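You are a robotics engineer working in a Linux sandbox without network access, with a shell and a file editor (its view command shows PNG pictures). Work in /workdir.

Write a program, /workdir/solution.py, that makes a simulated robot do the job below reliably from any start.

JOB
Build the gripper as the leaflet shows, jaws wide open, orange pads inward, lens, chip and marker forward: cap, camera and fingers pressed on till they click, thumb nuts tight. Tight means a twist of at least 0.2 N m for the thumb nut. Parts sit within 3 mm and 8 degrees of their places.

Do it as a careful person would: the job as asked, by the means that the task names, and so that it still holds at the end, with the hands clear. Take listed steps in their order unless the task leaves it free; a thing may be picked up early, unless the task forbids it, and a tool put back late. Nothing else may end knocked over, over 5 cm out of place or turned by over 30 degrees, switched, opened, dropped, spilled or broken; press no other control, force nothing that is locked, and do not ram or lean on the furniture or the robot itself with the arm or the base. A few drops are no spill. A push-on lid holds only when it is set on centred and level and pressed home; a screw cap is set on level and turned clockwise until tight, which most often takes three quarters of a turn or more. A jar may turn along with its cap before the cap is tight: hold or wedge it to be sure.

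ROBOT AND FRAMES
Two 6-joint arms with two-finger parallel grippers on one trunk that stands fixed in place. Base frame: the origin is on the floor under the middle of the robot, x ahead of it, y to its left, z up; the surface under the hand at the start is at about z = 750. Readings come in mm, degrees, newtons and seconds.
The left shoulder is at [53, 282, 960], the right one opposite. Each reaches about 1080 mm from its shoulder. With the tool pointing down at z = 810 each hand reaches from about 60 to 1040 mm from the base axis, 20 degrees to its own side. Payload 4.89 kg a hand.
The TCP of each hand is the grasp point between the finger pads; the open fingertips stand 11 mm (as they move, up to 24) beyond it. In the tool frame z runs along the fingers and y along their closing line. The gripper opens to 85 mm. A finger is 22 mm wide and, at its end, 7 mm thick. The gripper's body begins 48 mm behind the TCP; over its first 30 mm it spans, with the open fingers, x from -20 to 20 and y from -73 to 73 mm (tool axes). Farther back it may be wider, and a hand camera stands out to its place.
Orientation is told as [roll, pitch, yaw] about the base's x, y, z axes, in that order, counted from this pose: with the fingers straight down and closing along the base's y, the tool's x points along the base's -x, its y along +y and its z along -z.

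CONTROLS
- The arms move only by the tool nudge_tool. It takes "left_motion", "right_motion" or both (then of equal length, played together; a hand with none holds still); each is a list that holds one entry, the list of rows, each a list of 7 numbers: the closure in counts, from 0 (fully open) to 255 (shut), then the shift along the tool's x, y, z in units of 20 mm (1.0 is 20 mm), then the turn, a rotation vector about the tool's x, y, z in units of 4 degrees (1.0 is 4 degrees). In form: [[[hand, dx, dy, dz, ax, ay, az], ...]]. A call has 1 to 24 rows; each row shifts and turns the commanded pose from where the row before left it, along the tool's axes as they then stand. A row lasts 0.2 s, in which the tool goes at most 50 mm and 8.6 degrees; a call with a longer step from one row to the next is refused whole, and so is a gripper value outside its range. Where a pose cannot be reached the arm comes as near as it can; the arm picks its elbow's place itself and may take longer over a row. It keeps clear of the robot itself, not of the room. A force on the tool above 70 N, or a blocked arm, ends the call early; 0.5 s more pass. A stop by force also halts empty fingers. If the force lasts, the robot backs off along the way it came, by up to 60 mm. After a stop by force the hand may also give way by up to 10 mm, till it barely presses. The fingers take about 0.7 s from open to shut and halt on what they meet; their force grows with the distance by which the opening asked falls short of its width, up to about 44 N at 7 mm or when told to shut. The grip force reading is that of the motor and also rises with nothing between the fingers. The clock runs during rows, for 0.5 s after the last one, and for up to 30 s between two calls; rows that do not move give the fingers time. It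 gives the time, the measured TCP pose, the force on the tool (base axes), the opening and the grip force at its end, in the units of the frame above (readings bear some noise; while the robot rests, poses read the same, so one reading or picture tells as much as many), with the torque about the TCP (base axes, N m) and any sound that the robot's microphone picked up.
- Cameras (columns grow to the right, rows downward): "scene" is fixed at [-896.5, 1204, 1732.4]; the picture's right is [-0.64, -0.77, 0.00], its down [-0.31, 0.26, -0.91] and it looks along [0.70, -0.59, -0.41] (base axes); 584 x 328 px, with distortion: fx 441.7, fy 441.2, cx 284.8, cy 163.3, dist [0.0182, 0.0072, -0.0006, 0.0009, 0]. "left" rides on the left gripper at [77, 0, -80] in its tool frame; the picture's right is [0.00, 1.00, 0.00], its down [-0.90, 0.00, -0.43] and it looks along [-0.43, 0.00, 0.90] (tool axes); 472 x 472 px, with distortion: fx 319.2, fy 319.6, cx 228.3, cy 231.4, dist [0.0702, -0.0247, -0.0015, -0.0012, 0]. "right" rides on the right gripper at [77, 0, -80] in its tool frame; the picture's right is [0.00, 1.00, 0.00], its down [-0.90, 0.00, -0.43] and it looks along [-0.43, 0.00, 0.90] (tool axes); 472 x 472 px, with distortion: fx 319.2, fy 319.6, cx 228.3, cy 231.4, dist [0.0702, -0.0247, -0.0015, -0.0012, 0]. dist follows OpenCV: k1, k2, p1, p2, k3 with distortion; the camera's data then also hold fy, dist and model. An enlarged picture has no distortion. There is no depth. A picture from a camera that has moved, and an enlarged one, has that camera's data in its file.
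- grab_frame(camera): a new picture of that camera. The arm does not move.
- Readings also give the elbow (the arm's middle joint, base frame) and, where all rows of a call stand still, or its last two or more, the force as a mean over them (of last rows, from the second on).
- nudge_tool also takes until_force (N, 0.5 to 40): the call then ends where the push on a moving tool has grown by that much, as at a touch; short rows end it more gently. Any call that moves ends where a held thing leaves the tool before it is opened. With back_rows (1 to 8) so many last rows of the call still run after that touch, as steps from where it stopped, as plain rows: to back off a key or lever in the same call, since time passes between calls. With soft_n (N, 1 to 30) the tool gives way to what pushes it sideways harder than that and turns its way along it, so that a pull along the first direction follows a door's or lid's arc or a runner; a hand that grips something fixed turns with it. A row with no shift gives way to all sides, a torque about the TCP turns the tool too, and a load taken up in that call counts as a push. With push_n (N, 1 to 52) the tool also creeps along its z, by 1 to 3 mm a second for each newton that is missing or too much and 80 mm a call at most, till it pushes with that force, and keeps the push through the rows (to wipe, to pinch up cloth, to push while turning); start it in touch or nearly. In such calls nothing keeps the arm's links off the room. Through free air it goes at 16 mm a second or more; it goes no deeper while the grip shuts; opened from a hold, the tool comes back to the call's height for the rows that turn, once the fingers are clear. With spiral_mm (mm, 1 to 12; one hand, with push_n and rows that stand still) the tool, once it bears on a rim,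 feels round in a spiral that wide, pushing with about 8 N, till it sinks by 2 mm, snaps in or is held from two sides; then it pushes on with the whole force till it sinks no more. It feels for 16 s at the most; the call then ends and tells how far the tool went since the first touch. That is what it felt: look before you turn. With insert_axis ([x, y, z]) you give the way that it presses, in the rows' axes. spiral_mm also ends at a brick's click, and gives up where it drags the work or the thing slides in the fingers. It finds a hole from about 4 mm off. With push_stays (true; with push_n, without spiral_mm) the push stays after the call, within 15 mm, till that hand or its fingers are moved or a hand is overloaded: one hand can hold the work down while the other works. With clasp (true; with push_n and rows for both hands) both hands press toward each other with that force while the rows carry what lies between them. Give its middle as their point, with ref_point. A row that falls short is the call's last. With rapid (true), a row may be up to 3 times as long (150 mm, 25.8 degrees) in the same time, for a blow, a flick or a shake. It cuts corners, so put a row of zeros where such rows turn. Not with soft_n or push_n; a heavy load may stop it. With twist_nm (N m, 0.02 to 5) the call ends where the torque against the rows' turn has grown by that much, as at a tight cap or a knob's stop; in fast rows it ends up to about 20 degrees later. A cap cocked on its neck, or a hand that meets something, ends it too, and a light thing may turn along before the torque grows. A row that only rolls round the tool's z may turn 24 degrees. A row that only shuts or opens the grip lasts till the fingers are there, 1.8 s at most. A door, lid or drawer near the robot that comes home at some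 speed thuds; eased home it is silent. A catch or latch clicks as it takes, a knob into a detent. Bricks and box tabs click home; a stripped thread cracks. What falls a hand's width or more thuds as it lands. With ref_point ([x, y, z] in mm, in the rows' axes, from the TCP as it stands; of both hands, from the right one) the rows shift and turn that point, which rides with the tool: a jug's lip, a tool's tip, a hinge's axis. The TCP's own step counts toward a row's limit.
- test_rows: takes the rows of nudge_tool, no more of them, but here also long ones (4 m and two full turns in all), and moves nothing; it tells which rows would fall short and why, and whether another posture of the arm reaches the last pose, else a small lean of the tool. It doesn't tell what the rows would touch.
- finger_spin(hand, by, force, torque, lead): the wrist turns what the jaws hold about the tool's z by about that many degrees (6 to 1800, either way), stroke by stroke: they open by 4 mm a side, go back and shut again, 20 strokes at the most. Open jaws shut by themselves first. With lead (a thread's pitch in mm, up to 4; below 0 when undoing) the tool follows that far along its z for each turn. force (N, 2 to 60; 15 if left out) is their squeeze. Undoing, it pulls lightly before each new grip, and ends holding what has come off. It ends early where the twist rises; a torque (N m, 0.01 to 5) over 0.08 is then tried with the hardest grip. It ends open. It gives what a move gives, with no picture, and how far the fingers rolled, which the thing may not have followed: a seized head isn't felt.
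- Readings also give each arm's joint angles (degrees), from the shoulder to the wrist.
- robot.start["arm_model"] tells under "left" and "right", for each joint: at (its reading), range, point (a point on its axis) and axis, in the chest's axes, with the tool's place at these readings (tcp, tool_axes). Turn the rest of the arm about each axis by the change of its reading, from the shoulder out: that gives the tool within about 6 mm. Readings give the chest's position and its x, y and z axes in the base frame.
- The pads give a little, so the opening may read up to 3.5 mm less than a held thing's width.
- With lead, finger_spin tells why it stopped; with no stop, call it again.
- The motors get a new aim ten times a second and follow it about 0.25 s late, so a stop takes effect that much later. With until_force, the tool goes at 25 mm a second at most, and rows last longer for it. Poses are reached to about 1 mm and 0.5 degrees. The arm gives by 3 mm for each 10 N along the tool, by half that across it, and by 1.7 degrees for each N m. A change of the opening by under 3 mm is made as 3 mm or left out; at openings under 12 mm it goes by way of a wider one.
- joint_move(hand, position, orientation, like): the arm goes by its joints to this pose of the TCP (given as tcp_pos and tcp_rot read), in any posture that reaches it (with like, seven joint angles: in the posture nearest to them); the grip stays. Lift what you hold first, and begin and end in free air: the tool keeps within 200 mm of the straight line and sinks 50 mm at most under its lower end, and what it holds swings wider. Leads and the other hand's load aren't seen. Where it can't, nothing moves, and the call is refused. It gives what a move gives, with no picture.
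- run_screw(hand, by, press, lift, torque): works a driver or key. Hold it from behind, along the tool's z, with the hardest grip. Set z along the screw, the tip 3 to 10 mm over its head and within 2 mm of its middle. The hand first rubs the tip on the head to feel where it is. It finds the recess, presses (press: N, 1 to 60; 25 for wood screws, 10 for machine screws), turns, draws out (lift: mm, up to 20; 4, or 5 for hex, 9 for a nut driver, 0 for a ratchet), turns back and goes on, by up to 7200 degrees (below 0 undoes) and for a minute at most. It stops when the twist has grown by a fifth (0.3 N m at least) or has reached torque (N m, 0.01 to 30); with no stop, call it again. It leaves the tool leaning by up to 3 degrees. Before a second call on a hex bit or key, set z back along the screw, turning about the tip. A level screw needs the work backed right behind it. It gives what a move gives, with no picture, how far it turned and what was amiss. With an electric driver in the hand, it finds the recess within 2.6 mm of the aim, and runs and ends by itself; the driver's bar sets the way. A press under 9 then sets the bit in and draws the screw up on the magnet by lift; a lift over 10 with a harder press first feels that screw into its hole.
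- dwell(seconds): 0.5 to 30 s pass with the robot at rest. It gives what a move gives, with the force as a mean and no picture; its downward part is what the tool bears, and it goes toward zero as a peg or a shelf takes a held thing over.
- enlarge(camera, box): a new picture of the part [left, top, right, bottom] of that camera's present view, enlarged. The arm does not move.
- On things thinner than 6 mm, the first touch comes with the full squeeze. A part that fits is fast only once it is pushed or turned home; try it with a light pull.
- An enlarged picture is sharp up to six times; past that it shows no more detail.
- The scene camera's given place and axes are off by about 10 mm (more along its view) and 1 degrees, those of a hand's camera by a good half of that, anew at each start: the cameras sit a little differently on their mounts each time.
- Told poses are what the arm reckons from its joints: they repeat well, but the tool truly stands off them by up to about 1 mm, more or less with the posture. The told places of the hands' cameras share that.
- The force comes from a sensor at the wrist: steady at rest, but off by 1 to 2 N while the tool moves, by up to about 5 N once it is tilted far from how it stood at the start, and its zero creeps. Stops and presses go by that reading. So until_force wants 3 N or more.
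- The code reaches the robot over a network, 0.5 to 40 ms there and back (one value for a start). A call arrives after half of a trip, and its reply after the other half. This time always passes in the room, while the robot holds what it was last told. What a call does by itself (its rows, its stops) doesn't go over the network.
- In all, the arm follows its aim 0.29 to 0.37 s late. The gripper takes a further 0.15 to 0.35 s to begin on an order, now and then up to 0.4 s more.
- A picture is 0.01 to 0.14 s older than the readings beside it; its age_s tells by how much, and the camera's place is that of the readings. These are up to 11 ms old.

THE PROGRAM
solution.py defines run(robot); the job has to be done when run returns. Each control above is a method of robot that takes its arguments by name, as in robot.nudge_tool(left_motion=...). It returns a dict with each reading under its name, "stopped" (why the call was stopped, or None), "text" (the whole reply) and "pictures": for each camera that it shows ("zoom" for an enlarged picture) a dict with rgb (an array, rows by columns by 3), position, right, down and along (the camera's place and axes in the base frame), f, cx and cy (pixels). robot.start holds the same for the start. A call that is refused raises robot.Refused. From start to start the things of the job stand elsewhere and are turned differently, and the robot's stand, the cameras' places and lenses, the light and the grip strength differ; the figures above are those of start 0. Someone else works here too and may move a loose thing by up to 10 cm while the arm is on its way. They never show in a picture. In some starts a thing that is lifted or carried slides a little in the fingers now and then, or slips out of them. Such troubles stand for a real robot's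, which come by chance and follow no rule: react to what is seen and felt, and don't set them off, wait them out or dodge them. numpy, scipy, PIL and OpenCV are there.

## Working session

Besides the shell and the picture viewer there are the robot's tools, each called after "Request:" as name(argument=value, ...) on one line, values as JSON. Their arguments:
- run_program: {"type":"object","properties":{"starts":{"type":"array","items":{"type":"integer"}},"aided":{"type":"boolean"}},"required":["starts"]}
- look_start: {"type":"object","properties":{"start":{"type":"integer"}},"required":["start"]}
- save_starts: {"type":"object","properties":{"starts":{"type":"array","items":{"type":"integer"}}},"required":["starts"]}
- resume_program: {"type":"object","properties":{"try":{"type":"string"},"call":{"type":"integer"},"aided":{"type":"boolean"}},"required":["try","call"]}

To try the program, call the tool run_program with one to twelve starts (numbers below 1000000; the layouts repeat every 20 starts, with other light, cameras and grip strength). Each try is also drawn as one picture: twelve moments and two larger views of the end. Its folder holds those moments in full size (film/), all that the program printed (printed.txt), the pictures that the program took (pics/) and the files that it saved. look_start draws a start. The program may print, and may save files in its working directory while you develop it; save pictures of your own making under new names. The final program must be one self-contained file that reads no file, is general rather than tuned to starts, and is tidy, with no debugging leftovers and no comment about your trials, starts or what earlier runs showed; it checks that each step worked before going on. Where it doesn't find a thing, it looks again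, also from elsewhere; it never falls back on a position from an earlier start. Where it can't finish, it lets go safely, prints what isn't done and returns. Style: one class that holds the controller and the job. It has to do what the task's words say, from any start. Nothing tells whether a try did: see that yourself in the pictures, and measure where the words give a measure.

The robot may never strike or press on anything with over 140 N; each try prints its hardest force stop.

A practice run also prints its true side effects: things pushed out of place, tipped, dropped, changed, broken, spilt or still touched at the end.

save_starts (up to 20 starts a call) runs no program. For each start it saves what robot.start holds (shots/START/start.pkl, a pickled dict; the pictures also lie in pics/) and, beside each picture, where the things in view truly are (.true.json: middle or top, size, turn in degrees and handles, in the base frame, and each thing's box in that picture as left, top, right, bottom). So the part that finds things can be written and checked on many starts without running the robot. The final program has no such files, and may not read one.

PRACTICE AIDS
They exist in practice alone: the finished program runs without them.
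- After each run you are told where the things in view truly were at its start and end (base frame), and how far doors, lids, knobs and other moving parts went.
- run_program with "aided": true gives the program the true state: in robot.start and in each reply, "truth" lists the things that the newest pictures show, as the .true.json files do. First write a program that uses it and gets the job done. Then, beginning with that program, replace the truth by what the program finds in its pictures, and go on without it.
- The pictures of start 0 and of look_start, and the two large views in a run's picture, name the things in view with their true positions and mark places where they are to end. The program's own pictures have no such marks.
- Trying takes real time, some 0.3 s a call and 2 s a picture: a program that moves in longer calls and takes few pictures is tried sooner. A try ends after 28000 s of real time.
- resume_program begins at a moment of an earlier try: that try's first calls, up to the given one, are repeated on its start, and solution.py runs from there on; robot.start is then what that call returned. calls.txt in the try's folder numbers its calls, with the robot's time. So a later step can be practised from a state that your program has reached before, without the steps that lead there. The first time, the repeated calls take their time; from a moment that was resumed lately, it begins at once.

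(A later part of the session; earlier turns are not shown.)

```bash
cd /workdir; cat src/c_vision.py src/b_parts.py
```

```text
# ------------------------------------------------------------------ pictures

MOUNT = pose((77, 0, -80), np.array([[0, 1, 0], [-0.9026, 0, -0.4305], [-0.4305, 0, 0.9026]]).T)


def picture(data, mount=MOUNT, shift=(0, 0, 0), white=None):
    """A hand camera's picture without distortion.

    mount is the camera's true pose on the hand, shift the error of the arm's told place
    and white the table's colour in this camera.
    """
    rgb, f, centre = data['rgb'], data['f'], np.array([data['cx'], data['cy']])
    if 'dist' in data:
        lens, ideal = (np.array([[f, 0, centre[0]], [0, fy, centre[1]], [0, 0, 1]]) for fy in (data['fy'], f))
        maps = cv2.initUndistortRectifyMap(lens, np.array(data['dist']), None, ideal, rgb.shape[1::-1], cv2.CV_32F)
        rgb = cv2.remap(rgb, *maps, cv2.INTER_CUBIC, borderMode=cv2.BORDER_REPLICATE)
    u, _, vt = np.linalg.svd(np.array([data['right'], data['down'], data['along']]).T)
    tool = pose(np.add(data['position'], shift), u @ vt) @ inverse(MOUNT)
    return Record(rgb=rgb, f=f, centre=centre, size=np.array(rgb.shape[1::-1]), tool=tool, pose=tool @ mount, hiders=[],
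                  white=white, soft=cv2.GaussianBlur(rgb, (0, 0), 1.0),
                  tone=cv2.GaussianBlur(np.log(rgb.astype(np.float32) + 30), (0, 0), 0.8))


def project(view, points):
    local = (points - view.pose[:3, 3]) @ view.pose[:3, :3]
    return view.centre + view.f * local[..., :2] / np.maximum(local[..., 2:], 1)


def on_level(view, pixels, z):
    """The points at a height that lie behind the pixels."""
    flat = (np.asarray(pixels, float) - view.centre) / view.f
    rays = np.concatenate([flat, np.ones_like(flat[..., :1])], axis=-1) @ view.pose[:3, :3].T
    return view.pose[:3, 3] + rays * (z - view.pose[2, 3]) / rays[..., 2:]


def shows(view, pixels, margin=3):
    return np.all((pixels >= margin) & (pixels <= view.size - 1 - margin), axis=-1)


def sample(image, pixels):
    pixels = pixels.astype(np.float32)
    return cv2.remap(image, pixels[..., 0], pixels[..., 1], cv2.INTER_LINEAR, borderMode=cv2.BORDER_REPLICATE)


def in_sight(view, points, hiders):
    """Which points are in the picture and behind none of the hiders."""
    eye, keep = view.pose[:3, 3], shows(view, project(view, points))
    ray = unit(eye - points)
    for other in list(hiders) + view.hiders:
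        towards = middle_of(other) - points
        near = keep & (np.linalg.norm(towards - ray * dot(towards, ray).clip(0)[:, None], axis=1) < other.form.radius)
        if near.any():
            back = inverse(other.place)
            keep[near] = ~hides(other.form, apply(back, points[near] + 0.5 * ray[near]), apply(back, eye))
    return keep


def edge_steps(view, form, place, reach, hiders, limit):
    """A shape's edges in a picture, each with the steps in tone within reach (mm) of it."""
    points, across, blur = edges_from(form, apply(inverse(place), view.pose[:3, 3]), limit)
    keep = in_sight(view, apply(place, points), hiders)
    if keep.sum() < 8:
        return None
    points, world = points[keep], apply(place, points[keep])
    pixels = project(view, world)
    normals = unit(project(view, world + 0.1 * across[keep] @ place[:3, :3].T) - pixels)
    scale = view.f / apply(inverse(view.pose), world)[:, 2]
    half = int(np.ceil(max(reach * np.median(scale), 2))) + 2
    along = np.arange(-half, half + 1)
    line = pixels[:, None] + along[None, :, None] * normals[:, None]
    profile = sum(sample(view.tone, line + k * normals[:, None, ::-1] * [1, -1]) for k in (-1.3, 0, 1.3)) / 3
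    slope = np.linalg.norm(profile[:, 2:] - profile[:, :-2], axis=2) / 2
    before, here, after = slope[:, :-2], slope[:, 1:-1], slope[:, 2:]
    peaks = np.where((here > before) & (here >= after) & shows(view, line[:, 2:-2], 1), here, 0)
    best = np.argsort(-peaks, axis=1)[:, :4]
    fraction = 0.5 * (before - after) / np.minimum(before - 2 * here + after, -1e-9)
    strength = np.take_along_axis(peaks, best, 1)
    return Record(view=view, points=points, pixels=pixels, normals=normals, scale=scale, strength=strength, share=keep.mean(),
                  steps=along[2:-2][best] + np.take_along_axis(fraction, best, 1).clip(-0.5, 0.5),
                  clear=strength ** 2 / (strength ** 2 + 0.025 ** 2), blur=np.hypot(0.5 / scale, blur[keep]),
                  ways=np.c_[normals, -dot(normals, pixels - view.centre) / view.f] @ view.pose[:3, :3].T)


def matches(edges, world, width):
    """Misfits (mm) of the edge points, moved to world, to their likeliest steps, and how good these are."""
    moved = dot(project(edges.view, world) - edges.pixels, edges.normals)
    misfit = (edges.steps - moved[:, None]) / edges.scale[:, None]
    fitness = edges.clear * np.exp(-0.5 * misfit ** 2 / (width ** 2 + edges.blur[:, None] ** 2))
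    best = np.arange(len(misfit)), (fitness * edges.strength ** 0.3).argmax(1)
    return misfit[best], fitness[best]


def slid(views, form, place, shifts, hiders=()):
    """The place, moved by one of the shifts, where a shape's edges lie best on those of the pictures, with a score."""
    scores = np.zeros(len(shifts))
    for edges in filter(None, (edge_steps(view, form, place, 0, hiders, 600) for view in views)):
        tone = cv2.GaussianBlur(edges.view.tone.mean(2), (0, 0), 1.0)
        slopes = np.dstack([cv2.Sobel(tone, cv2.CV_32F, 1 - k, k) / 8 for k in (0, 1)])
        for k in range(0, len(shifts), 300):
            pixels = project(edges.view, apply(place, edges.points) + shifts[k:k + 300, None])
            power = dot(sample(slopes, pixels), edges.normals) ** 2
            scores[k:k + 300] += np.mean(shows(edges.view, pixels) * power / (power + 0.015 ** 2), axis=1)
    return Record(place=pose(shifts[scores.argmax()]) @ place, score=scores.max())


def refine(views, form, place, widths, hiders=(), trust=(30, 30), play=0.2, limit=400, frame=np.eye(4)):
    """Fits a shape's edges to pictures, in rounds that allow the given misfits (mm).

    trust is how far the first place may be off (mm and degrees, or six such along the
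    axes of frame), play how far each camera's place may be. The score runs from 0 to 1,
    as does the share of the edges that nothing hides.
    """
    spread = np.repeat(trust, 6 // len(trust)) * np.repeat([1, np.pi / 180], 3)
    axes = np.kron(np.eye(2), frame[:3, :3])
    prior = np.diag(np.full(6 + 3 * len(views), play ** -2.0))
    prior[:6, :6] = axes @ np.diag(spread ** -2.0) @ axes.T
    first, shifts, found = place, np.zeros((len(views), 3)), []
    for width in widths:
        found = [(i, edge_steps(view, form, place, 2 * width + 0.7, hiders, limit)) for i, view in enumerate(views)]
        found = [(i, edges) for i, edges in found if edges]
        for _ in range(3):
            middle = apply(place, form.middle)
            normal, pull = prior.copy(), -prior @ np.r_[change(first, place, form.middle), shifts.ravel()]
            for i, edges in found:
                world = apply(place, edges.points)
                misfit, fitness = matches(edges, world + shifts[i], width)
                weight = 25 / len(world) * fitness / (width ** 2 + edges.blur ** 2)
                slopes = np.c_[edges.ways, np.cross(world - middle, edges.ways), edges.ways]
                index = np.r_[0:6, 6 + 3 * i:9 + 3 * i]
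                normal[np.ix_(index, index)] += slopes.T @ (slopes * weight[:, None])
                pull[index] += slopes.T @ (weight * misfit)
            step = np.linalg.solve(normal, pull)
            place, shifts = nudged(place, step[:6], middle), shifts + step[6:].reshape(-1, 3)
    fitness = [matches(edges, apply(place, edges.points) + shifts[i], 0.25)[1] for i, edges in found]
    return Record(place=place, score=np.concatenate(fitness).mean() if fitness else 0.0,
                  share=sum(edges.share for _, edges in found) / max(1, len(views)))


def hand_eye(views, fits, place):
    """The camera's pose on the hand, and the pose of a thing that it was fitted to from several sides."""
    seen = [inverse(view.pose) @ fit.place for view, fit in zip(views, fits)]
    weights = np.repeat([1 / 0.4, 1 / np.radians(0.08)], 3)

    def misfits(x):
        mount, thing = nudged(MOUNT, x[:6]), nudged(place, x[6:])
        return np.concatenate([weights * change(thing, view.tool @ mount @ one, 50 * UP) for view, one in zip(views, seen)])

    best = least_squares(misfits, np.zeros(12), x_scale=np.tile(1 / weights, 2), loss='soft_l1').x
    return nudged(MOUNT, best[:6]), nudged(place, best[6:])


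def calibration(views, form, rough):
    """Calibrates a camera on pictures of the body, whose front and back the rough place may confuse."""
    shifts = np.mgrid[-30:31:2, -30:31:2, -30:31:7.5].reshape(3, -1).T
    starts = [[slid([view], form, rough @ half, shifts @ view.pose[:3, :3].T).place for view in views] for half in HALVES]
    turned_fits = [[refine([view], form, place, (3, 2, 1, 0.5, 0.3), play=0.001, limit=800) for view, place in zip(views, places)]
                   for places in starts]
    fits = max(turned_fits, key=lambda fits: sum(fit.score for fit in fits))
    good = sorted(range(len(views)), key=lambda k: -fits[k].score)[:max(3, sum(fit.score > 0.5 for fit in fits))]
    mount, place = hand_eye([views[k] for k in good], [fits[k] for k in good], fits[good[0]].place)
    for widths in (3, 1.5, 0.8, 0.4), (0.8, 0.4, 0.2, 0.15):
        for view in views:
            view.pose = view.tool @ mount
        fits = [refine([view], form, place, widths, play=0.001, limit=1500) for view in views]
        mount, place = hand_eye(views, fits, place)
    return Record(mount=mount, place=place, score=min(refine([view], form, place, (0.2,), trust=(0.3, 0.1)).score for view in views))


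# ------------------------------------------------------------------ the parts
# Each stands on its own origin with z up, as it does in the finished gripper.
# The body's x runs along the racks and its front, with the card holders, faces -y.

HALVES = np.eye(4), turned('z', 180)


def body_shape():
    solids = [rod(68, 0, 14, 'steel'), box(-85, 85, -52, 52, 14, 22, 'grey', 0.4),
              box(-10.6, 10.6, 52, 73.6, 24, 46, 'black', 0.4)]
    for half, side in product(HALVES, (1, -1)):
        solids += [box(21.7, 45, 13.2 * side, 21.7 * side, 22, 46, 'grey', 0.4, half),
                   box(26.3, 85, 29.4 * side, 52 * side, 46, 59, 'grey', 0.4, half),
                   peg(2.5, 59, 66, 'steel', half @ pose((45, 37 * side, 0)))]
    for half in HALVES:
        solids += [box(-85, 85, 21.7, 52, 22, 46, 'grey', 0.4, half), box(45, 85, -21.7, 21.7, 22, 46, 'grey', 0.4, half),
                   box(76, 85, -29.4, 29.4, 46, 59, 'grey', 0.4, half), box(50, 76, -12.4, -9.7, 46, 50, 'grey', 0.4, half),
                   peg(3, 46, 78, 'steel', half @ pose((0, 37, 0)))]
    for holder in pose((-45, 0, 0)), pose((45, 0, 0)):
        solids.append(box(-24.8, 24.8, -60.9, -52, 14, 20, 'black', 0.4, holder))
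        for side in 1, -1:
            solids += [box(20.75 * side, 24.8 * side, -60.9, -52, 20, 46, 'black', 0.4, holder),
                       box(16.8 * side, 20.75 * side, -60.9, -57.8, 20, 46, 'black', 0.4, holder)]
    return shape(solids, [box(-6.45, 6.45, 56.55, 69.45, 30, 46)], 1.5)


def motor_shape():
    outline = [(i * a, j * b) for i, j in product((1, -1), repeat=2) for a, b in ((21, 17.6), (17.6, 21))]
    return shape([prism(outline, 0, 5, 'steel', 0.3), prism(outline, 5, 19, 'black'), prism(outline, 19, 24, 'steel', 0.3),
                  box(-4, 4, -4, 4, 24, 36.5, 'steel', 0.3), peg(3, 36.5, 45, 'steel')])


def roller_shape():
    return shape([rod(7.9, 0, 12.4, 'steel', 0.3)], [rod(3.3, 0, 12.4)], 0.7)


def pinion_shape():
    tooth = [(10, -1.57), (14.6, -1.57), (17.3, -0.5), (17.3, 0.5), (14.6, 1.57), (10, 1.57)]
    teeth = [prism(tooth, 0, 12, 'gold', 0, turned('z', 30 * k)) for k in range(12)]
    return shape([rod(11.6, 0, 12, 'gold')] + teeth, [box(-4.6, 4.6, -4.6, 4.6, 0, 12)])


def rack_shape():
    tooth = [(-2.7, 18.4), (2.7, 18.4), (0.67, 12.8), (-0.67, 12.8)]
    teeth = [prism(tooth, 0, 12, 'beige', 0, pose((7.854 * k - 74.77, 0, 0))) for k in range(8)]
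    return shape([box(-77, 12, 18.4, 28.3, 0, 12, 'beige', 0.4), box(-12, 12, -9, 18.4, 0, 12, 'beige', 0.4),
                  box(-6, 6, -6, 6, 12, 32, 'beige', 1.0)] + teeth)


def cover_shape():
    holes = [rod(radius, 0, 9.8, at=pose((x, 0, 0))) for radius, x in ((3.3, -45), (3.9, 0), (3.3, 45))]
    return shape([box(-60, 60, -14, 14, 0, 9.8, 'black', 0.3)], holes)


def cap_shape():
    return shape([rod(10.5, 0, 7, 'red', 0.3), rod(10.5, 7, 14, 'red', 1.5)], [rod(3.25, 0, 8)], 0.7)


def nut_shape():
    return shape([rod(13.3, 5, 15, 'gold'), rod(8, 0, 5, 'gold')], [rod(3.2, 0, 15)], 0.7)


def camera_shape():
    lens = rod(8, 10, 16, 'black', 0.3, pose((0, 0, 75), turned('x', 90)[:3, :3]))
    return shape([box(-6, 6, -6, 6, 0, 62, 'black', 0.4), box(-17, 17, -10, 10, 62, 88, 'white', 2.5), lens])


def plate(colour):
    outline = [(-17.5, 0), (17.5, 0), (20, 2.5), (20, 54), (-20, 54), (-20, 2.5)]
    return prism(outline, -2, 2, colour, 0.3, turned('x', 90))


def tile_shape():
    return shape([plate('yellow'), box(-16, 16, -2.1, -2, 19, 51, 'white'), box(-12.5, 12.5, -2.2, -2.1, 22.5, 47.5, 'print')])


def card_shape():
    return shape([plate('green'), box(-8, 8, -4.5, -2, 25, 41, 'black'), box(-12, 2, -5, -2, 13, 19, 'steel')])


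def finger_shape():
    outline = [(-11, 21.4), (11, 21.4), (11, 26.8), (1, 52), (-17, 52), (-17, 44)]
    return shape([box(-11, 11, -11, 11, 0, 21.4, 'blue', 0.8), prism(outline, -11, 11, 'blue', 0.8, turned('x', 90)),
                  box(-12, -4, -7, 7, 52, 72, 'blue', 1.0)], [box(-6.5, 6.5, -6.5, 6.5, 0, 21)])


def tip_shape():
    return shape([box(-8.4, 8.4, -11.4, 11.4, 0, 21, 'black', 0.6), box(-8.4, 8.4, -11.3, 11.3, 21, 31.8, 'black', 2),
                  box(-11.7, -8.4, -10.5, 10.5, 1, 32, 'orange', 0.3), box(-8.4, -4, -10.5, 10.5, 31.8, 32, 'orange')],
                 [box(-4.5, 4.5, -7.5, 7.5, 0, 20)], 0.7)


def stand_shape():
    return shape([box(-10.6, 10.6, -10.6, 10.6, 0, 14, 'black', 0.4)], [box(-6.6, 6.6, -6.6, 6.6, 0, 14)])


@lru_cache(None)
def rails_shape():
    """The rails on the mat between which a card stands."""
    return shape([box(-15, 15, 2.6 * side, 7.5 * side, 0, 11, 'black') for side in (1, -1)], spacing=2)


def mat_shape():
    return shape([box(-120, 120, -120, 120, 0, 8, 'mat')], spacing=4)


@lru_cache(None)
def jaw_shape():
    """One finger of the robot, from the middle of its pad's end; the pad faces -y."""
    knuckle = [(0, -37.5), (14, -36), (31, -45), (31, -64), (0, -64)]
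    return shape([box(-11, 11, 0, 7, -37.5, 0, 'pad', 0.5), box(-7.5, 7.5, 7, 13.5, -37.5, -5, 'black'),
                  solid([(x, y, z) for x in (-15, 15) for y, z in knuckle], 'black')])


@lru_cache(None)
def palm_shape():
    """The rest of the hand, with its camera and the wrist, in the tool frame."""
    links = [solid(apply(half, [(x, y, z) for x in (-15, 15) for y, z in ((28, -22), (28, -48), (66, -48))])) for half in HALVES]
    return shape(links + [box(-20, 20, -73, 73, -90, -48), box(-64, 0, -22, 22, -130, -76), rod(42, -330, -78),
                          box(0, 100, -22, 22, -125, -66)], spacing=6)


def turns(count, flips=False):
    """The poses that leave a part looking the same: turns about z, and maybe the same upside down."""
    return [turned('z', 360 * k / count) @ turned('x', flip) for k in range(count) for flip in ((0, 180) if flips else (0,))]


def leaning(*angles):
    return [(np.sin(a), 0, np.cos(a)) for a in np.radians(angles)]


SIDES = [(1, 0, 0), (-1, 0, 0), (0, 1, 0), (0, -1, 0)]


def across(*bearings):
    return [(np.cos(a), np.sin(a), 0) for a in np.radians(bearings)]


@lru_cache(None)
def kind(name):
    """A kind of thing: its shape, its symmetries, and which of its ways may point up when it lies about."""
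    build, symmetries, rests = {
        'body': (body_shape, turns(1), leaning(0)),
        'mat': (mat_shape, turns(4), leaning(0)),
        'stand': (stand_shape, turns(4), leaning(0)),
        'motor': (motor_shape, turns(4), leaning(0, 90, 145)),
        'roller': (roller_shape, turns(24, True), leaning(0, 40, 90)),
        'pinion': (pinion_shape, turns(4, True), leaning(0, 30)),
        'rack': (rack_shape, turns(1), leaning(0) + [(0, -1, 0), (0.3, 0.3, -1), (0, 1, 0)]),
        'cover': (cover_shape, turns(2, True), leaning(0) + [(0, 1, 0)]),
        'cap': (cap_shape, turns(24), leaning(0, 25, 45, 90, 140, 180)),
        'nut': (nut_shape, turns(24), leaning(0, 25, 45, 90, 140, 180)),
        'camera': (camera_shape, turns(1), SIDES[:2] + [(0, 1, 0.15), (0, -1, 0.06)] + leaning(0)),
        'tile': (tile_shape, turns(1), leaning(0) + SIDES[2:]),
        'card': (card_shape, turns(1), leaning(0) + SIDES[2:]),
        'finger': (finger_shape, turns(1), SIDES[2:] + [(1, 0, 0.2), (-1, 0, 0.3)] + leaning(0)),
        'tip': (tip_shape, turns(1), leaning(0, 180, 45, -45) + SIDES + [(0, 1, 1), (0, -1, 1)]),
    }[name]
    form = build()
    centre = pose(UP * form.middle[2])
    return Record(form=form, symmetries=[centre @ turn @ inverse(centre) for turn in symmetries], rests=unit(rests),
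                  usual=4 if name in ('camera', 'finger') else 1, round=len(symmetries) >= 24, fixed=name in ('body', 'mat'))


def flipped(axis, degrees, height):
    return pose(UP * height) @ turned(axis, degrees) @ pose(-UP * height)


# Other poses of a part that a picture may be taken for.
LOOK_ALIKES = {
    'rack': [pose((7.854, 0, 0)), pose((-7.854, 0, 0))], 'cap': [flipped('x', 180, 7)], 'nut': [flipped('x', 180, 7.5), flipped('x', 180, 10)],
    'tile': [turned('z', 180)], 'card': [turned('z', 180)], 'camera': [turned('z', 90 * k) for k in (1, 2, 3)], 'tip': [flipped('x', 180, 16)]}

# Where a part can be held, the best way first: the point between the pads, their closing line and the width.
HOLDS = {
    'motor': [((0, 0, 16), (0, 1, 0), 42)],
    'roller': [((0, 0, 6.2), (0, 1, 0), 15.8), ((0, 0, 6.2), UP, 12.4)],
    'pinion': [((0, 0, 6), line, 33.7) for line in across(15, 45, 75)] + [((0, 0, 6), UP, 12)],
    'rack': [((0, 0, 22), (0, 1, 0), 12), ((0, 0, 22), (1, 0, 0), 12), ((0, 4, 6), (1, 0, 0), 24), ((0, 9.65, 6), (0, 1, 0), 37.3)],
    'cover': [((x, 0, 4.9), (0, 1, 0), 28) for x in (0, 20)] + [((20, 0, 4.9), UP, 9.8)],
    'cap': [((0, 0, 7), (0, 1, 0), 21), ((0, 0, 7), UP, 14)],
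    'nut': [((0, 0, 10), (0, 1, 0), 26.6), ((0, 0, 7.5), UP, 15)],
    'camera': [((0, 0, 76), (1, 0, 0), 34), ((0, -3, 76), (0, 1, 0), 26), ((0, 0, 45), (1, 0, 0), 12), ((0, 0, 45), (0, 1, 0), 12)],
    'tile': [((0, 0, 50), (0, 1, 0), 4), ((0, 0, 44), (1, 0, 0), 40)],
    'card': [((0, 0, 50), (0, 1, 0), 4), ((0, 0, 44), (1, 0, 0), 40)],
    'finger': [((-5, 0, 42), (0, 1, 0), 22), ((-8, 0, 63), (1, 0, 0), 8), ((0, 0, 12), (1, 0, 0), 22),
               ((-3.7, 0, 36), unit((3, 0, 1)), 22.3)],
    'tip': [((0, 0, 18), (0, 1, 0), 22.8), ((-1.65, 0, 18), (1, 0, 0), 20.1)]}


def step(label, name, carrier, position, entry, yaw=0, click=False, early=0, short=0):
    """A part's seat on what carries it.

    entry is how deep it goes in, early how far above the seat it is let go,
    and short how far above the seat a light push may leave it.
    """
    return Record(label=label, name=name, carrier=carrier, seat=pose(position) @ turned('z', yaw),
                  entry=entry, click=click, early=early, short=max(short, early, 2 * click))


STEPS = [
    step('motor', 'motor', 'body', (0, 0, 22), 24),
    step('front roller', 'roller', 'body', (0, -37, 46), 32),
    step('rear roller', 'roller', 'body', (0, 37, 46), 32),
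    step('pinion', 'pinion', 'motor', (0, 0, 24), 21),
    step('front rack', 'rack', 'body', (-62.83, 0, 46), 13, yaw=180),
    step('rear rack', 'rack', 'body', (62.83, 0, 46), 13),
    step('front cover', 'cover', 'body', (0, -37, 59), 19),
    step('rear cover', 'cover', 'body', (0, 37, 59), 19),
    step('cap', 'cap', 'motor', (0, 0, 36.5), 8.5, click=True),
    step('front nut', 'nut', 'body', (0, -37, 68.8), 9.2, short=5.5),
    step('rear nut', 'nut', 'body', (0, 37, 68.8), 9.2, short=5.5),
    step('camera', 'camera', 'body', (0, 63, 30), 16, click=True),
    step('driver card', 'card', 'body', (45, -54.9, 20), 26, early=5),
    step('marker tile', 'tile', 'body', (-45, -54.9, 20), 26, early=5),
    step('left finger', 'finger', 'front rack', (0, 0, 12), 20, click=True),
    step('right finger', 'finger', 'rear rack', (0, 0, 12), 20, click=True),
    step('left fingertip', 'tip', 'left finger', (-8, 0, 52), 20),
    step('right fingertip', 'tip', 'right finger', (-8, 0, 52), 20)]

# The parts that stay in sight on the finished gripper.
EXPOSED = 'cap', 'nut', 'camera', 'card', 'tile', 'finger', 'tip'
```

```bash
cd /workdir; cat dev/rec.py dev/h_steps.py dev/build.py dev/snap.py dev/replay.py dev/rerun.py dev/pl.py dev/vn.py; ls -la runs/018_start223 runs/016_start209; tail -5 runs/018_start223/calls.txt; cat runs/018_start223/printed.txt
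```

```text
import pickle, time, traceback, os
class Rec:
    """records all replies for offline replay"""
    def __init__(s,robot):
        s._r=robot; s.start=robot.start; s.Refused=robot.Refused; s.f=open('calls.pkl','wb'); s.n=0; s.tag=None; s.truth=robot.start.get('truth'); s._put('start',{},robot.start); s.clock=0
    def _put(s,name,kw,r):
        r=dict(r); pics={}
        for k,p in (r.get('pictures') or {}).items():
            p=dict(p); p['rgb']=cv2.imencode('.png',p['rgb'])[1]; pics[k]=p
        r['pictures']=pics; pickle.dump((name,kw,r,s.tag),s.f); s.f.flush()
    def __getattr__(s,name):
        def f(**kw):
            r=getattr(s._r,name)(**kw); s.n+=1; s._put(name,kw,r); s.clock=r.get('clock',s.clock)
            if r.get('truth') is not None: s.truth=r['truth']
            if r.get('stopped') and 'until_force' not in kw: log('   STOP',name,r['stopped'])
            return r
        return f
LOG=open('log.txt','w'); NOTES=open('notes.pkl','wb')
np.set_printoptions(precision=2,suppress=True,linewidth=200)
def log(*a): print(*a,file=LOG,flush=True)
def fmt(x):
    if isinstance(x,np.ndarray) and x.shape==(6,): return str(x*[1,1,1,57.3,57.3,57.3]).replace('  ',' ')
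    if isinstance(x,(float,np.floating)): return '%.2f'%x
    if isinstance(x,list): return '['+' '.join(map(fmt,x))+']'
    return str(x).replace('\n',' | ')
NN=[0]
def note(self,*a,views=None,items=None):
    tag=''
    if views:
        NN[0]+=1; tag='#%d'%NN[0]
        pickle.dump((NN[0],fmt(a[0]),[dict(n=v.n,pose=v.pose,tool=v.tool,white=v.white,jaws=[j.place for j in v.hiders]) for v in views],
             [(next((n for n in list(HOLDS)+['body','stand','mat'] if kind(n).form is i.form),None),i.place) for i in items],
             [(t.name,t.place) for t in self.things() if t.name in HOLDS or t.name in('body','stand','mat')]),NOTES); NOTES.flush()
    log('%d/%.0f'%(self.robot.n,self.robot.clock),*map(fmt,a),tag)
Assembler.note=note
_look=Assembler.look
def look(self,*a,**k):
    v=_look(self,*a,**k); v.n=self.robot.n; return v
Assembler.look=look
FORMS={}
def forms():
    if not FORMS:
        FORMS.update({n:kind(n).form for n in list(HOLDS)+['body','stand','mat']}); FORMS['rails']=rails_shape()
    return FORMS
class PK(pickle.Pickler):
    def persistent_id(s,o):
        if isinstance(o,Record): return next((n for n,f in forms().items() if f is o),None)
class UPK(pickle.Unpickler):
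    def persistent_load(s,n): return forms()[n]
def snapshot(A):
    d={k:v for k,v in A.__dict__.items() if k not in('robot',)}; d['reply']={k:v for k,v in A.reply.items() if k!='pictures'}
    d['arms']={h:Record(**{**a.__dict__,'lens':{**a.lens,'rgb':np.zeros((472,0,0))}}) for h,a in A.arms.items()}
    with open('state_%d.pkl'%A.robot.n,'wb') as f: PK(f).dump(d)
_locate=Assembler.locate
def locate(self,*a,**k):
    snapshot(self); log('@%d'%self.robot.n); return _locate(self,*a,**k)
Assembler.locate=locate
_install=Assembler.install
def install(self,todo):
    log('=====',todo.label,self.robot.n,self.robot.clock,'cpu %.0f'%time.process_time()); return _install(self,todo)
Assembler.install=install
def run(robot):
    R=Rec(robot); A=Assembler(R)
    try: A.build()
    except Exception:
        log(traceback.format_exc()[-1500:]); print('CRASH',traceback.format_exc()[-300:])
    import resource
    log('END',R.clock,'rss',resource.getrusage(resource.RUSAGE_SELF).ru_maxrss//1024); print('t',R.clock)
import sys,glob
src=''.join(open(f).read() for f in sorted(glob.glob('/workdir/src/*.py')))
open('/workdir/dev/sol.py','w').write(src)
for h in sys.argv[1:]: src+='\n\n'+open('/workdir/dev/'+h+'.py').read()
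open('/workdir/solution.py','w').write(src)
compile(src,'solution.py','exec')
from tools import *
import time
FORMS={n:kind(n).form for n in list(HOLDS)+['body','stand','mat']}; FORMS['rails']=rails_shape()
class UPK(pickle.Unpickler):
    def persistent_load(s,n): return FORMS[n]
    def find_class(s,m,n): return RuntimeError if n=='Refused' else super().find_class(m,n)
def load(run,n):
    run=sorted(glob.glob('/workdir/runs/*'+run.replace('_','_start')))[-1]; A=Assembler.__new__(Assembler)
    A.__dict__.update(strays=[],refuted=[],shunned=[]); A.__dict__.update(UPK(open(f'{run}/state_{n}.pkl','rb')).load())
    A.note=lambda *a,views=None,items=None: print(*[np.round(x*DEG,2) if isinstance(x,np.ndarray) and x.shape==(6,) else x for x in a])
    return A,calls(run,False)
def view_of(A,c):
    h=c[1]['camera']; p=dict(list(c[2]['pictures'].values())[0]); p['rgb']=cv2.imdecode(p['rgb'],1); a=A.arms[h]
    v=picture(p,a.mount,a.shift,a.white); v.hand=h; v.hiders=jaws(v.tool,c[2].get(h+'_gripper_width',85)); return v
def last_scan(A,C,n):
    P=[c for c in C[:n+1] if c[0] in('grab_frame','enlarge')]
    while P[-2][0]!='grab_frame': P.pop()
    V=[view_of(A,c) for c in P[-20:]]
    return [Record(place=np.round(w.pose[:2,3]),wide=w,sharp=s) for w,s in zip(V[::2],V[1::2])],V
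if __name__=='__main__':
    for run,n in (('016_201',713),('016_205',573),('016_206',611)):
        A,C=load(run,n); S,V=last_scan(A,C,n); true=A.built['body'].place.copy()
        for d,yaw in ((0,0),(4,1),(12,0),(70,25)):
            A.move_built(pose((d,-d/2,0))@true@turned('z',yaw)); t0=time.time(); A.follow_body(S,V); print('   ->',d,change(true,A.built['body'].place)*DEG,'%.1fs'%(time.time()-t0))
        A.move_built(true); A.find_mats(S,V); t0=time.time(); A.take_stock(S,V); print('%.1fs'%(time.time()-t0))
import sys,pickle,glob,numpy as np,cv2
sys.path.insert(0,'/workdir/dev')
from sm import sm,gam
np.set_printoptions(precision=2,suppress=True,linewidth=200)
def calls(run,decode=True):
    if 'runs/' not in run: run=sorted(glob.glob('/workdir/runs/*'+run))[-1]
    out=[]
    with open(run+'/calls.pkl','rb') as f:
        while True:
            try: c=pickle.load(f)
            except Exception: break
            if decode:
                for p in c[2]['pictures'].values(): p['rgb']=cv2.imdecode(p['rgb'],1)
            out.append(c)
    return out
def pics(C,kind): return [(c[3],list(c[2]['pictures'].values())[0],c[2].get('truth')) for c in C if c[3] and c[3][0]==kind and c[0] in('enlarge','grab_frame')]
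"""python3 dev/rerun.py RUN_START : replays the recorded replies through the current dev/sol.py prepare()"""
import sys,resource,time
sys.path.insert(0,'/workdir/dev')
from replay import *
import sol
from sol import *
class Fake:
    class Refused(Exception): pass
    def __init__(s,C,n=0): s.C=C; s.n=n; s.start=s.dec(C[n][2]); s.clock=0
    def dec(s,r):
        r=dict(r); r['pictures']={k:{**p,'rgb':cv2.imdecode(p['rgb'],1)} for k,p in r['pictures'].items()}; return r
    def __getattr__(s,name):
        def f(**kw):
            s.n+=1
            if s.n>=len(s.C): raise EOFError
            assert s.C[s.n][0]==name,(s.n,name,s.C[s.n][0])
            return s.dec(s.C[s.n][2])
        return f
Assembler.note=lambda s,*a,**k: print(s.robot.n,*a)
def rss(): return resource.getrusage(resource.RUSAGE_SELF).ru_maxrss//1024
if __name__=='__main__':
    C=calls(sys.argv[1].replace('_','_start'),False); print(rss())
    A=Assembler(Fake(C))
    for name in 'find_mats','take_stock','calibrate','scan':
        def wrap(f,name):
            def g(*a,**k):
                r=f(*a,**k); print(name,rss(),time.process_time()); return r
            return g
        setattr(A,name,wrap(getattr(A,name),name))
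    A.prepare(0)
    for t in A.things(): print(t.name,round(getattr(t,'merit',0),2),middle_of(t).round())
from snap import *
from vn import notes
def show(A,hand,part,label):
    todo=[t for t in STEPS if t.label==label][0]; t0=time.time()
    try: p=A.plan(hand,part,todo,0); print(label,'final',p.final,'cost %.1f = %.1f %.1f %.1f'%(p.cost,p.grasp.cost,p.pick.cost,p.put.cost),'tilts %.0f %.0f'%(tilt_of(p.pick.tool),tilt_of(p.put.tool)),'w',p.grasp.width,p.pick.opening,'%.1fs'%(time.time()-t0)); return p
    except RuntimeError as e: print(label,e,'%.1fs'%(time.time()-t0))
if __name__=='__main__':
    t=upright((0,0,0),30)@turned('x',20); print(tilt_of(t),tilt_of(levelled(t,12)),tilt_of(levelled(t,24)))
    A,C=load('017_218',225); N=notes('017_start218')(27); part=fallen('pinion',N.views,middle_of(A.built['body']),N.things)[0]; A.take_for(part); show(A,'left',part,'pinion')
    A,C=load('017_210',307); N=notes('017_start210')(50); part=N.items[0]; part.merit=.7; A.take_for(part); show(A,'right',part,'rear cover')
from tools import *
from cl import mk
def notes(run):
    if 'runs/' not in run: run=sorted(glob.glob('/workdir/runs/*'+run))[-1]
    C=calls(run,False); out={}
    with open(run+'/notes.pkl','rb') as f:
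        while True:
            try: n,what,V,items,things=pickle.load(f)
            except Exception: break
            out[n]=(what,V,items,things)
    def get(n):
        what,V,items,things=out[n]; R=lambda L:[Record(name=a,form=kind(a).form,place=p) for a,p in L]
        return Record(what=what,views=[mk(C,d) for d in V],items=R(items),things=R([t for t in things if t[0]!='mat']),mats=R([t for t in things if t[0]=='mat']))
    return get
def crop(v,form,place,size=300,pad=1.3,g=.6,hiders=()):
    c=project(v,apply(place,form.middle)); s=v.f/np.linalg.norm(v.pose[:3,3]-apply(place,form.middle)); r=min(max(form.radius,25)*s*pad,250); k=size/(2*r)
    A=np.array([[k,0,size/2-k*c[0]],[0,k,size/2-k*c[1]]]); im=cv2.warpAffine(gam(v.rgb,g).astype(np.uint8),A,(size,size),flags=cv2.INTER_CUBIC)
    e=edge_steps(v,form,place,1,hiders,700)
    if e:
        for u,w in e.pixels@A[:,:2].T+A[:,2]: cv2.circle(im,(int(u*16),int(w*16)),11,(255,0,0),-1,cv2.LINE_AA,4)
    return im
if __name__=='__main__':
    ims=[];L=[]; cache={}
    for a in sys.argv[1:]:
        run,*ns=a.split(':'); run=run.replace('_','_start') if '_' in run else 'start'+run; g=cache.get(run) or cache.setdefault(run,notes(run))
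        for n in ns:
            N=g(int(n)); it=N.items[0]
            for v in N.views: ims.append(crop(v,it.form,it.place,330,hiders=[t for t in N.things if np.abs(t.place-it.place).max()>3 or t.name!=it.name])); L.append('%s #%s %s'%(run[-3:],n,N.what))
    sm(ims,'pics/a.png',min(6,len(ims)),330,L)
runs/016_start209:
total 10796
drwxr-xr-x  4 agent agent    4096 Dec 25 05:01 .
drwxr-xr-x 82 agent agent    4096 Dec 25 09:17 ..
-rw-r--r--  1 agent agent 9722371 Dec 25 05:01 calls.pkl
-rw-r--r--  1 agent agent    1305 Jan  1  1970 calls.txt
drwxr-xr-x  2 agent agent    4096 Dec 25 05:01 film
-rw-r--r--  1 agent agent 1219571 Jan  1  1970 film.png
-rw-r--r--  1 agent agent       0 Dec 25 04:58 log.txt
-rw-r--r--  1 agent agent       0 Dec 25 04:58 notes.pkl
drwxr-xr-x  2 agent agent    4096 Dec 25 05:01 pics
-rw-r--r--  1 agent agent       0 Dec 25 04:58 printed.txt
-rw-r--r--  1 agent agent   89918 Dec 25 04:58 solution.py

runs/018_start223:
total 11924
drwxr-xr-x  4 agent agent     4096 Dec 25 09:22 .
drwxr-xr-x 82 agent agent     4096 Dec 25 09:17 ..
-rw-r--r--  1 agent agent 10795501 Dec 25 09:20 calls.pkl
-rw-r--r--  1 agent agent     1329 Jan  1  1970 calls.txt
drwxr-xr-x  2 agent agent     4096 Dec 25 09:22 film
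-rw-r--r--  1 agent agent  1276176 Jan  1  1970 film.png
-rw-r--r--  1 agent agent       22 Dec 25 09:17 log.txt
-rw-r--r--  1 agent agent        0 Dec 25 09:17 notes.pkl
drwxr-xr-x  2 agent agent     4096 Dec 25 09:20 pics
-rw-r--r--  1 agent agent        0 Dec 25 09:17 printed.txt
-rw-r--r--  1 agent agent   107815 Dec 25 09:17 solution.py
63 83.9 s enlarge
64 85.5 s nudge_tool
65 85.5 s enlarge
66 88.0 s nudge_tool
67 88.0 s enlarge
```

```bash
cd /workdir; cat src/a_geom.py; ls -la --time-style=full-iso runs/018_start223 runs/018_start223/pics | head -60
```

```text
"""Builds the rack-and-pinion gripper of the leaflet with two arms.

Every part has a small solid model. The hand cameras find the parts by fitting the
models' edges and colours to their pictures, and the same models serve to choose
grasps, to keep the hands clear of the room and to check each finished step.
Lengths are in mm and angles in degrees; poses are 4 x 4 matrices.
"""
from collections import Counter
from functools import lru_cache
from itertools import combinations, product
from types import SimpleNamespace as Record

import cv2
import numpy as np
from scipy.optimize import least_squares
from scipy.spatial import ConvexHull, cKDTree
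from scipy.spatial.transform import Rotation

UP = np.array([0.0, 0.0, 1.0])


# ------------------------------------------------------------------ poses

def pose(position=(0, 0, 0), turn=None):
    out = np.eye(4)
    out[:3, 3] = position
    if turn is not None:
        out[:3, :3] = turn
    return out


def unit(v):
    v = np.asarray(v, float)
    return v / (np.linalg.norm(v, axis=-1, keepdims=True) + 1e-12)


def dot(a, b):
    return np.sum(a * b, axis=-1)


def turned(axis, degrees):
    """The pose that turns about an axis: 'x', 'y', 'z' or a vector."""
    x, y, z = np.eye(3)['xyz'.index(axis)] if isinstance(axis, str) else unit(axis)
    cross, angle = np.array([[0, -z, y], [z, 0, -x], [-y, x, 0]]), np.radians(degrees)
    return pose(turn=np.eye(3) + np.sin(angle) * cross + (1 - np.cos(angle)) * cross @ cross)


def aligning(start, end):
    """The least turn that takes one direction to another."""
    start, end = unit(start), unit(end)
    axis = np.cross(start, end)
    if np.linalg.norm(axis) < 1e-6:
        axis = np.cross(start, np.roll(start, 1) + [0.0, 0.0, 1e-9])
    return turned(axis, angle(start, end))


def angle(a, b):
    return np.degrees(np.arccos(np.clip(dot(unit(a), unit(b)), -1, 1)))


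def inverse(t):
    return np.linalg.inv(t)


def apply(t, points):
    return np.asarray(points, float) @ t[:3, :3].T + t[:3, 3]


def rotvec(t):
    return Rotation.from_matrix(t[:3, :3]).as_rotvec()


def nudged(t, step, about=None):
    """A pose after a shift and a turn (radians) in the outer axes, about a point."""
    about = t[:3, 3] if about is None else about
    turn = turned(step[3:], np.degrees(np.linalg.norm(step[3:])))
    return pose(about + step[:3]) @ turn @ pose(-about) @ t


def change(start, end, point=(0, 0, 0)):
    """The step of nudged() from one pose to another, for a point that rides with them."""
    return np.r_[apply(end, point) - apply(start, point), rotvec(end @ inverse(start))]


def gap(start, end, point=(0, 0, 0)):
    """How far two poses lie apart, in mm and in degrees."""
    step = change(start, end, point)
    return np.linalg.norm(step[:3]), np.degrees(np.linalg.norm(step[3:]))


def lifted(t, height):
    return pose(UP * height) @ t


# ------------------------------------------------------------------ shapes

def solid(corners, colour=None, bevel=0.0):
    """A convex piece of a shape."""
    corners = np.asarray(corners, float)
    hull = ConvexHull(corners)
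    _, first, face = np.unique(np.round(hull.equations, 5) + 0.0, axis=0, return_index=True, return_inverse=True)
    normals = hull.equations[:, :3]
    edges = [(*corners[np.delete(hull.simplices[i], k)], normals[i], normals[j])
             for i, neighbours in enumerate(hull.neighbors) for k, j in enumerate(neighbours)
             if i < j and face.flat[i] != face.flat[j]]
    return Record(corners=corners, colour=colour, bevel=bevel, planes=hull.equations[first],
                  triangles=corners[hull.simplices], normals=normals, edges=edges)


def prism(outline, z0, z1, colour=None, bevel=0.0, at=np.eye(4)):
    return solid(apply(at, [(x, y, z) for x, y in outline for z in (z0, z1)]), colour, bevel)


def box(x0, x1, y0, y1, z0, z1, colour=None, bevel=0.0, at=np.eye(4)):
    return prism([(x0, y0), (x1, y0), (x1, y1), (x0, y1)], z0, z1, colour, bevel, at)


def ring(radius, sides):
    angles = np.arange(sides) * 2 * np.pi / sides
    return radius * np.c_[np.cos(angles), np.sin(angles)]


def rod(radius, z0, z1, colour=None, bevel=0.0, at=np.eye(4)):
    return prism(ring(radius, 36 if radius > 5 else 20), z0, z1, colour, bevel, at)


def peg(radius, z0, z1, colour, at=np.eye(4)):
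    """A rod with a tapered end."""
    levels = (radius, z0), (radius, z1 - 1.3), (radius - 1.1, z1)
    return solid(apply(at, [(*p, z) for r, z in levels for p in ring(r, 20)]), colour)


def shape(solids, holes=(), spacing=1.0):
    """A rigid thing, made of solids less holes, with points along its edges and on its faces."""
    pieces = list(solids) + list(holes)
    corners = np.vstack([piece.corners for piece in solids])
    middle = (corners.min(0) + corners.max(0)) / 2
    form = Record(pieces=pieces, count=len(solids), planes=np.vstack([piece.planes for piece in pieces]),
                  starts=np.cumsum([0] + [len(piece.planes) for piece in pieces[:-1]]), spacing=spacing,
                  corners=corners, middle=middle, radius=np.linalg.norm(corners - middle, axis=1).max())
    form.edges = edge_points(form)
    form.faces = face_points(form)
    return form


def middle_of(thing):
    """The middle of a thing: a record with a shape (form) and its place."""
    return apply(thing.place, thing.form.middle)


def depths(form, points):
    return np.maximum.reduceat(points @ form.planes[:, :3].T + form.planes[:, 3], form.starts, axis=1)


def distance(form, points):
    """At least how far the points lie outside a shape's solids (negative: inside)."""
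    return depths(form, points)[:, :form.count].min(1)


def owner(form, points):
    """The number of the last solid that holds each point, or -1."""
    inside = depths(form, points) < 0
    last = (inside[:, :form.count] * np.arange(1, form.count + 1)).max(1) - 1
    return np.where(inside[:, form.count:].any(1), -1, last)


def edge_points(form):
    """Points on the creases of a shape and on the seams between its colours."""
    rows = []
    for number, piece in enumerate(form.pieces):
        for a, b, n1, n2 in piece.edges:
            count = max(1, round(np.linalg.norm(b - a) / form.spacing))
            rest = np.r_[unit(b - a), n1, n2, piece.bevel, number >= form.count]
            rows.append(np.c_[a + np.outer((np.arange(count) + 0.5) / count, b - a), np.tile(rest, (count, 1))])
    point, tangent, n1, n2, bevel, hole = np.split(np.vstack(rows), [3, 6, 9, 12, 13], axis=1)
    cosine = dot(n1, n2)[:, None]
    off1, off2 = unit(n1 - cosine * n2), unit(n2 - cosine * n1)
    around = np.array([owner(form, point + 0.04 * (i * off1 + j * off2)) for j in (-1, 1) for i in (-1, 1)]).T
    filled = around >= 0
    count = filled.sum(1)
    colours = np.unique([str(piece.colour) for piece in form.pieces], return_inverse=True)[1][around]
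    seam = (count == 2) & (np.where(filled, colours, -1).max(1) != np.where(filled, colours, 99).min(1))
    on_first = filled[:, 0] & filled[:, 2] | filled[:, 1] & filled[:, 3]
    flat = np.where(on_first[:, None], n1, n2) * np.where(filled[:, :1], 1, -1)
    odd = np.where(count == 1, filled.argmax(1), filled.argmin(1))
    sense = np.where(count == 1, 1, -1)
    n1 = np.where(seam[:, None], flat, n1 * (sense * np.where(odd % 2 == 0, 1, -1))[:, None])
    n2 = np.where(seam[:, None], flat, n2 * (sense * np.where(odd < 2, 1, -1))[:, None])
    smooth = (cosine[:, 0] > 0.94) & ~seam
    keep = np.flatnonzero(np.where(smooth, (count == 1) & (hole[:, 0] == 0), (count % 2 == 1) | seam))
    keep = keep[np.sort(np.unique(np.round(point[keep] / (0.3 * form.spacing)), axis=0, return_index=True)[1])]
    return Record(point=point[keep], tangent=tangent[keep], n1=n1[keep], n2=n2[keep], convex=count[keep] == 1,
                  smooth=smooth[keep], bevel=(bevel[:, 0] * ((count == 1) & ~smooth))[keep])


def face_points(form):
    """Points spread over the outside of a shape, with their normals and colours."""
    triangles = np.vstack([piece.triangles for piece in form.pieces[:form.count]])
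    normals = np.vstack([piece.normals for piece in form.pieces[:form.count]])
    sides = triangles[:, 1:] - triangles[:, :1]
    areas = np.cumsum(np.linalg.norm(np.cross(sides[:, 0], sides[:, 1]), axis=1)) / 2
    index = np.arange(int(areas[-1] / (2 * form.spacing) ** 2))
    which = np.searchsorted(areas, (index + 0.5) * areas[-1] / len(index))
    shares = np.outer(index, [0.7548777, 0.5698403]) % 1
    shares = np.where(shares.sum(1, keepdims=True) > 1, 1 - shares, shares)
    point, normal = triangles[which, 0] + np.einsum('nk,nki->ni', shares, sides[which]), normals[which]
    inner = owner(form, point - 0.02 * normal)
    keep = (inner >= 0) & (owner(form, point + 0.02 * normal) < 0)
    colour = np.array([str(piece.colour) for piece in form.pieces])[inner[keep]]
    return Record(point=point[keep], normal=normal[keep], colour=colour)


def hides(form, points, eye):
    """Which of the points a shape hides from the eye, all in its own frame."""
    height = points @ form.planes[:, :3].T + form.planes[:, 3]
    rate = form.planes[:, :3] @ eye + form.planes[:, 3] - height
    crossing = -height / np.where(np.abs(rate) < 1e-9, 1e-9, rate)
    enter = np.maximum.reduceat(np.where(rate <= -1e-9, crossing, 0), form.starts, axis=1).clip(0)
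    leave = np.minimum.reduceat(np.where(rate > -1e-9, crossing, 1), form.starts, axis=1).clip(max=1)
    n = form.count
    hit = leave[:, :n] > enter[:, :n] + 1e-4
    for k in range(n, len(form.pieces)):
        hit &= (enter[:, k, None] > enter[:, :n] + 1e-3) | (leave[:, k, None] < leave[:, :n] - 1e-3)
    return hit.any(1)


def thinned(index, limit):
    return index if len(index) <= limit else index[np.linspace(0, len(index) - 1, limit).astype(int)]


def edges_from(form, eye, limit):
    """The edge points that the eye sees, the way across each, and how much it is rounded off."""
    edges = form.edges
    ray = unit(eye - edges.point)
    face1, face2 = dot(ray, edges.n1), dot(ray, edges.n2)
    outline = edges.convex & (face1 * face2 <= 0)
    index = thinned(np.flatnonzero(outline | (~edges.smooth & (np.minimum(face1, face2) > 0))), limit)
    outward = unit(edges.n1[index] + edges.n2[index])
    seen = ~hides(form, edges.point[index] + 0.1 * outward, eye)
    index, outward = index[seen], outward[seen]
    across = unit(np.cross(edges.tangent[index], ray[index]))
    across *= np.where(dot(across, outward) < 0, -1, 1)[:, None]
    bevel = edges.bevel[index, None]
    axis = edges.point[index] - bevel * outward / dot(outward, edges.n1[index])[:, None]
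    points = axis + bevel * np.where(outline[index, None], across, outward)
    return points, across, np.where(outline[index], 0.05, 0.1 + 0.4 * bevel[:, 0])


def faces_from(form, eye, limit):
    """The face points that the eye sees, and their colours."""
    faces = form.faces
    index = thinned(np.flatnonzero(dot(unit(eye - faces.point), faces.normal) > 0.3), limit)
    index = index[~hides(form, faces.point[index] + 0.1 * faces.normal[index], eye)]
    return faces.point[index], faces.colour[index]


runs/018_start223:
total 11924
drwxr-xr-x  4 agent agent     4096 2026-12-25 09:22:12.784383391 +0000 .
drwxr-xr-x 82 agent agent     4096 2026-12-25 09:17:52.212372400 +0000 ..
-rw-r--r--  1 agent agent 10795501 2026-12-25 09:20:42.132379567 +0000 calls.pkl
-rw-r--r--  1 agent agent     1329 1970-01-01 00:00:00.000000000 +0000 calls.txt
drwxr-xr-x  2 agent agent     4096 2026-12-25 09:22:12.136383364 +0000 film
-rw-r--r--  1 agent agent  1276176 1970-01-01 00:00:00.000000000 +0000 film.png
-rw-r--r--  1 agent agent       22 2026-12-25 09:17:52.456372411 +0000 log.txt
-rw-r--r--  1 agent agent        0 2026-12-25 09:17:52.380372407 +0000 notes.pkl
drwxr-xr-x  2 agent agent     4096 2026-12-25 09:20:42.087425813 +0000 pics
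-rw-r--r--  1 agent agent        0 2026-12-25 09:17:52.051678564 +0000 printed.txt
-rw-r--r--  1 agent agent   107815 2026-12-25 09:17:51.493823165 +0000 solution.py

runs/018_start223/pics:
total 10156
drwxr-xr-x 2 agent agent   4096 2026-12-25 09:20:42.087425813 +0000 .
drwxr-xr-x 4 agent agent   4096 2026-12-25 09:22:12.784383391 +0000 ..
-rw-r--r-- 1 agent agent    272 1970-01-01 00:00:00.000000000 +0000 000_left.json
-rw-r--r-- 1 agent agent 255797 1970-01-01 00:00:00.000000000 +0000 000_left.png
-rw-r--r-- 1 agent agent    275 1970-01-01 00:00:00.000000000 +0000 000_right.json
-rw-r--r-- 1 agent agent 278482 1970-01-01 00:00:00.000000000 +0000 000_right.png
-rw-r--r-- 1 agent agent    276 1970-01-01 00:00:00.000000000 +0000 000_scene.json
-rw-r--r-- 1 agent agent 301552 1970-01-01 00:00:00.000000000 +0000 000_scene.png
-rw-r--r-- 1 agent agent    277 1970-01-01 00:00:00.000000000 +0000 008_right.json
-rw-r--r-- 1 agent agent 261886 1970-01-01 00:00:00.000000000 +0000 008_right.png
-rw-r--r-- 1 agent agent    196 1970-01-01 00:00:00.000000000 +0000 009_zoom.json
-rw-r--r-- 1 agent agent 244553 1970-01-01 00:00:00.000000000 +0000 009_zoom.png
-rw-r--r-- 1 agent agent    277 1970-01-01 00:00:00.000000000 +0000 011_right.json
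-rw-r--r-- 1 agent agent 266835 1970-01-01 00:00:00.000000000 +0000 011_right.png
-rw-r--r-- 1 agent agent    197 1970-01-01 00:00:00.000000000 +0000 012_zoom.json
-rw-r--r-- 1 agent agent 245352 1970-01-01 00:00:00.000000000 +0000 012_zoom.png
-rw-r--r-- 1 agent agent    276 1970-01-01 00:00:00.000000000 +0000 015_right.json
-rw-r--r-- 1 agent agent 272470 1970-01-01 00:00:00.000000000 +0000 015_right.png
-rw-r--r-- 1 agent agent    196 1970-01-01 00:00:00.000000000 +0000 016_zoom.json
-rw-r--r-- 1 agent agent 260829 1970-01-01 00:00:00.000000000 +0000 016_zoom.png
-rw-r--r-- 1 agent agent    277 1970-01-01 00:00:00.000000000 +0000 018_right.json
-rw-r--r-- 1 agent agent 269175 1970-01-01 00:00:00.000000000 +0000 018_right.png
-rw-r--r-- 1 agent agent    197 1970-01-01 00:00:00.000000000 +0000 019_zoom.json
-rw-r--r-- 1 agent agent 251316 1970-01-01 00:00:00.000000000 +0000 019_zoom.png
-rw-r--r-- 1 agent agent    274 1970-01-01 00:00:00.000000000 +0000 023_left.json
-rw-r--r-- 1 agent agent 245462 1970-01-01 00:00:00.000000000 +0000 023_left.png
-rw-r--r-- 1 agent agent    194 1970-01-01 00:00:00.000000000 +0000 024_zoom.json
-rw-r--r-- 1 agent agent 233485 1970-01-01 00:00:00.000000000 +0000 024_zoom.png
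-rw-r--r-- 1 agent agent    276 1970-01-01 00:00:00.000000000 +0000 026_left.json
-rw-r--r-- 1 agent agent 241720 1970-01-01 00:00:00.000000000 +0000 026_left.png
-rw-r--r-- 1 agent agent    195 1970-01-01 00:00:00.000000000 +0000 027_zoom.json
-rw-r--r-- 1 agent agent 224024 1970-01-01 00:00:00.000000000 +0000 027_zoom.png
-rw-r--r-- 1 agent agent    274 1970-01-01 00:00:00.000000000 +0000 029_left.json
-rw-r--r-- 1 agent agent 266300 1970-01-01 00:00:00.000000000 +0000 029_left.png
-rw-r--r-- 1 agent agent    191 1970-01-01 00:00:00.000000000 +0000 030_zoom.json
-rw-r--r-- 1 agent agent 258407 1970-01-01 00:00:00.000000000 +0000 030_zoom.png
-rw-r--r-- 1 agent agent    273 1970-01-01 00:00:00.000000000 +0000 033_left.json
-rw-r--r-- 1 agent agent 289914 1970-01-01 00:00:00.000000000 +0000 033_left.png
-rw-r--r-- 1 agent agent    193 1970-01-01 00:00:00.000000000 +0000 034_zoom.json
-rw-r--r-- 1 agent agent 291938 1970-01-01 00:00:00.000000000 +0000 034_zoom.png
-rw-r--r-- 1 agent agent    274 1970-01-01 00:00:00.000000000 +0000 036_left.json
-rw-r--r-- 1 agent agent 270557 1970-01-01 00:00:00.000000000 +0000 036_left.png
-rw-r--r-- 1 agent agent    191 1970-01-01 00:00:00.000000000 +0000 037_zoom.json
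-rw-r--r-- 1 agent agent 253714 1970-01-01 00:00:00.000000000 +0000 037_zoom.png
```

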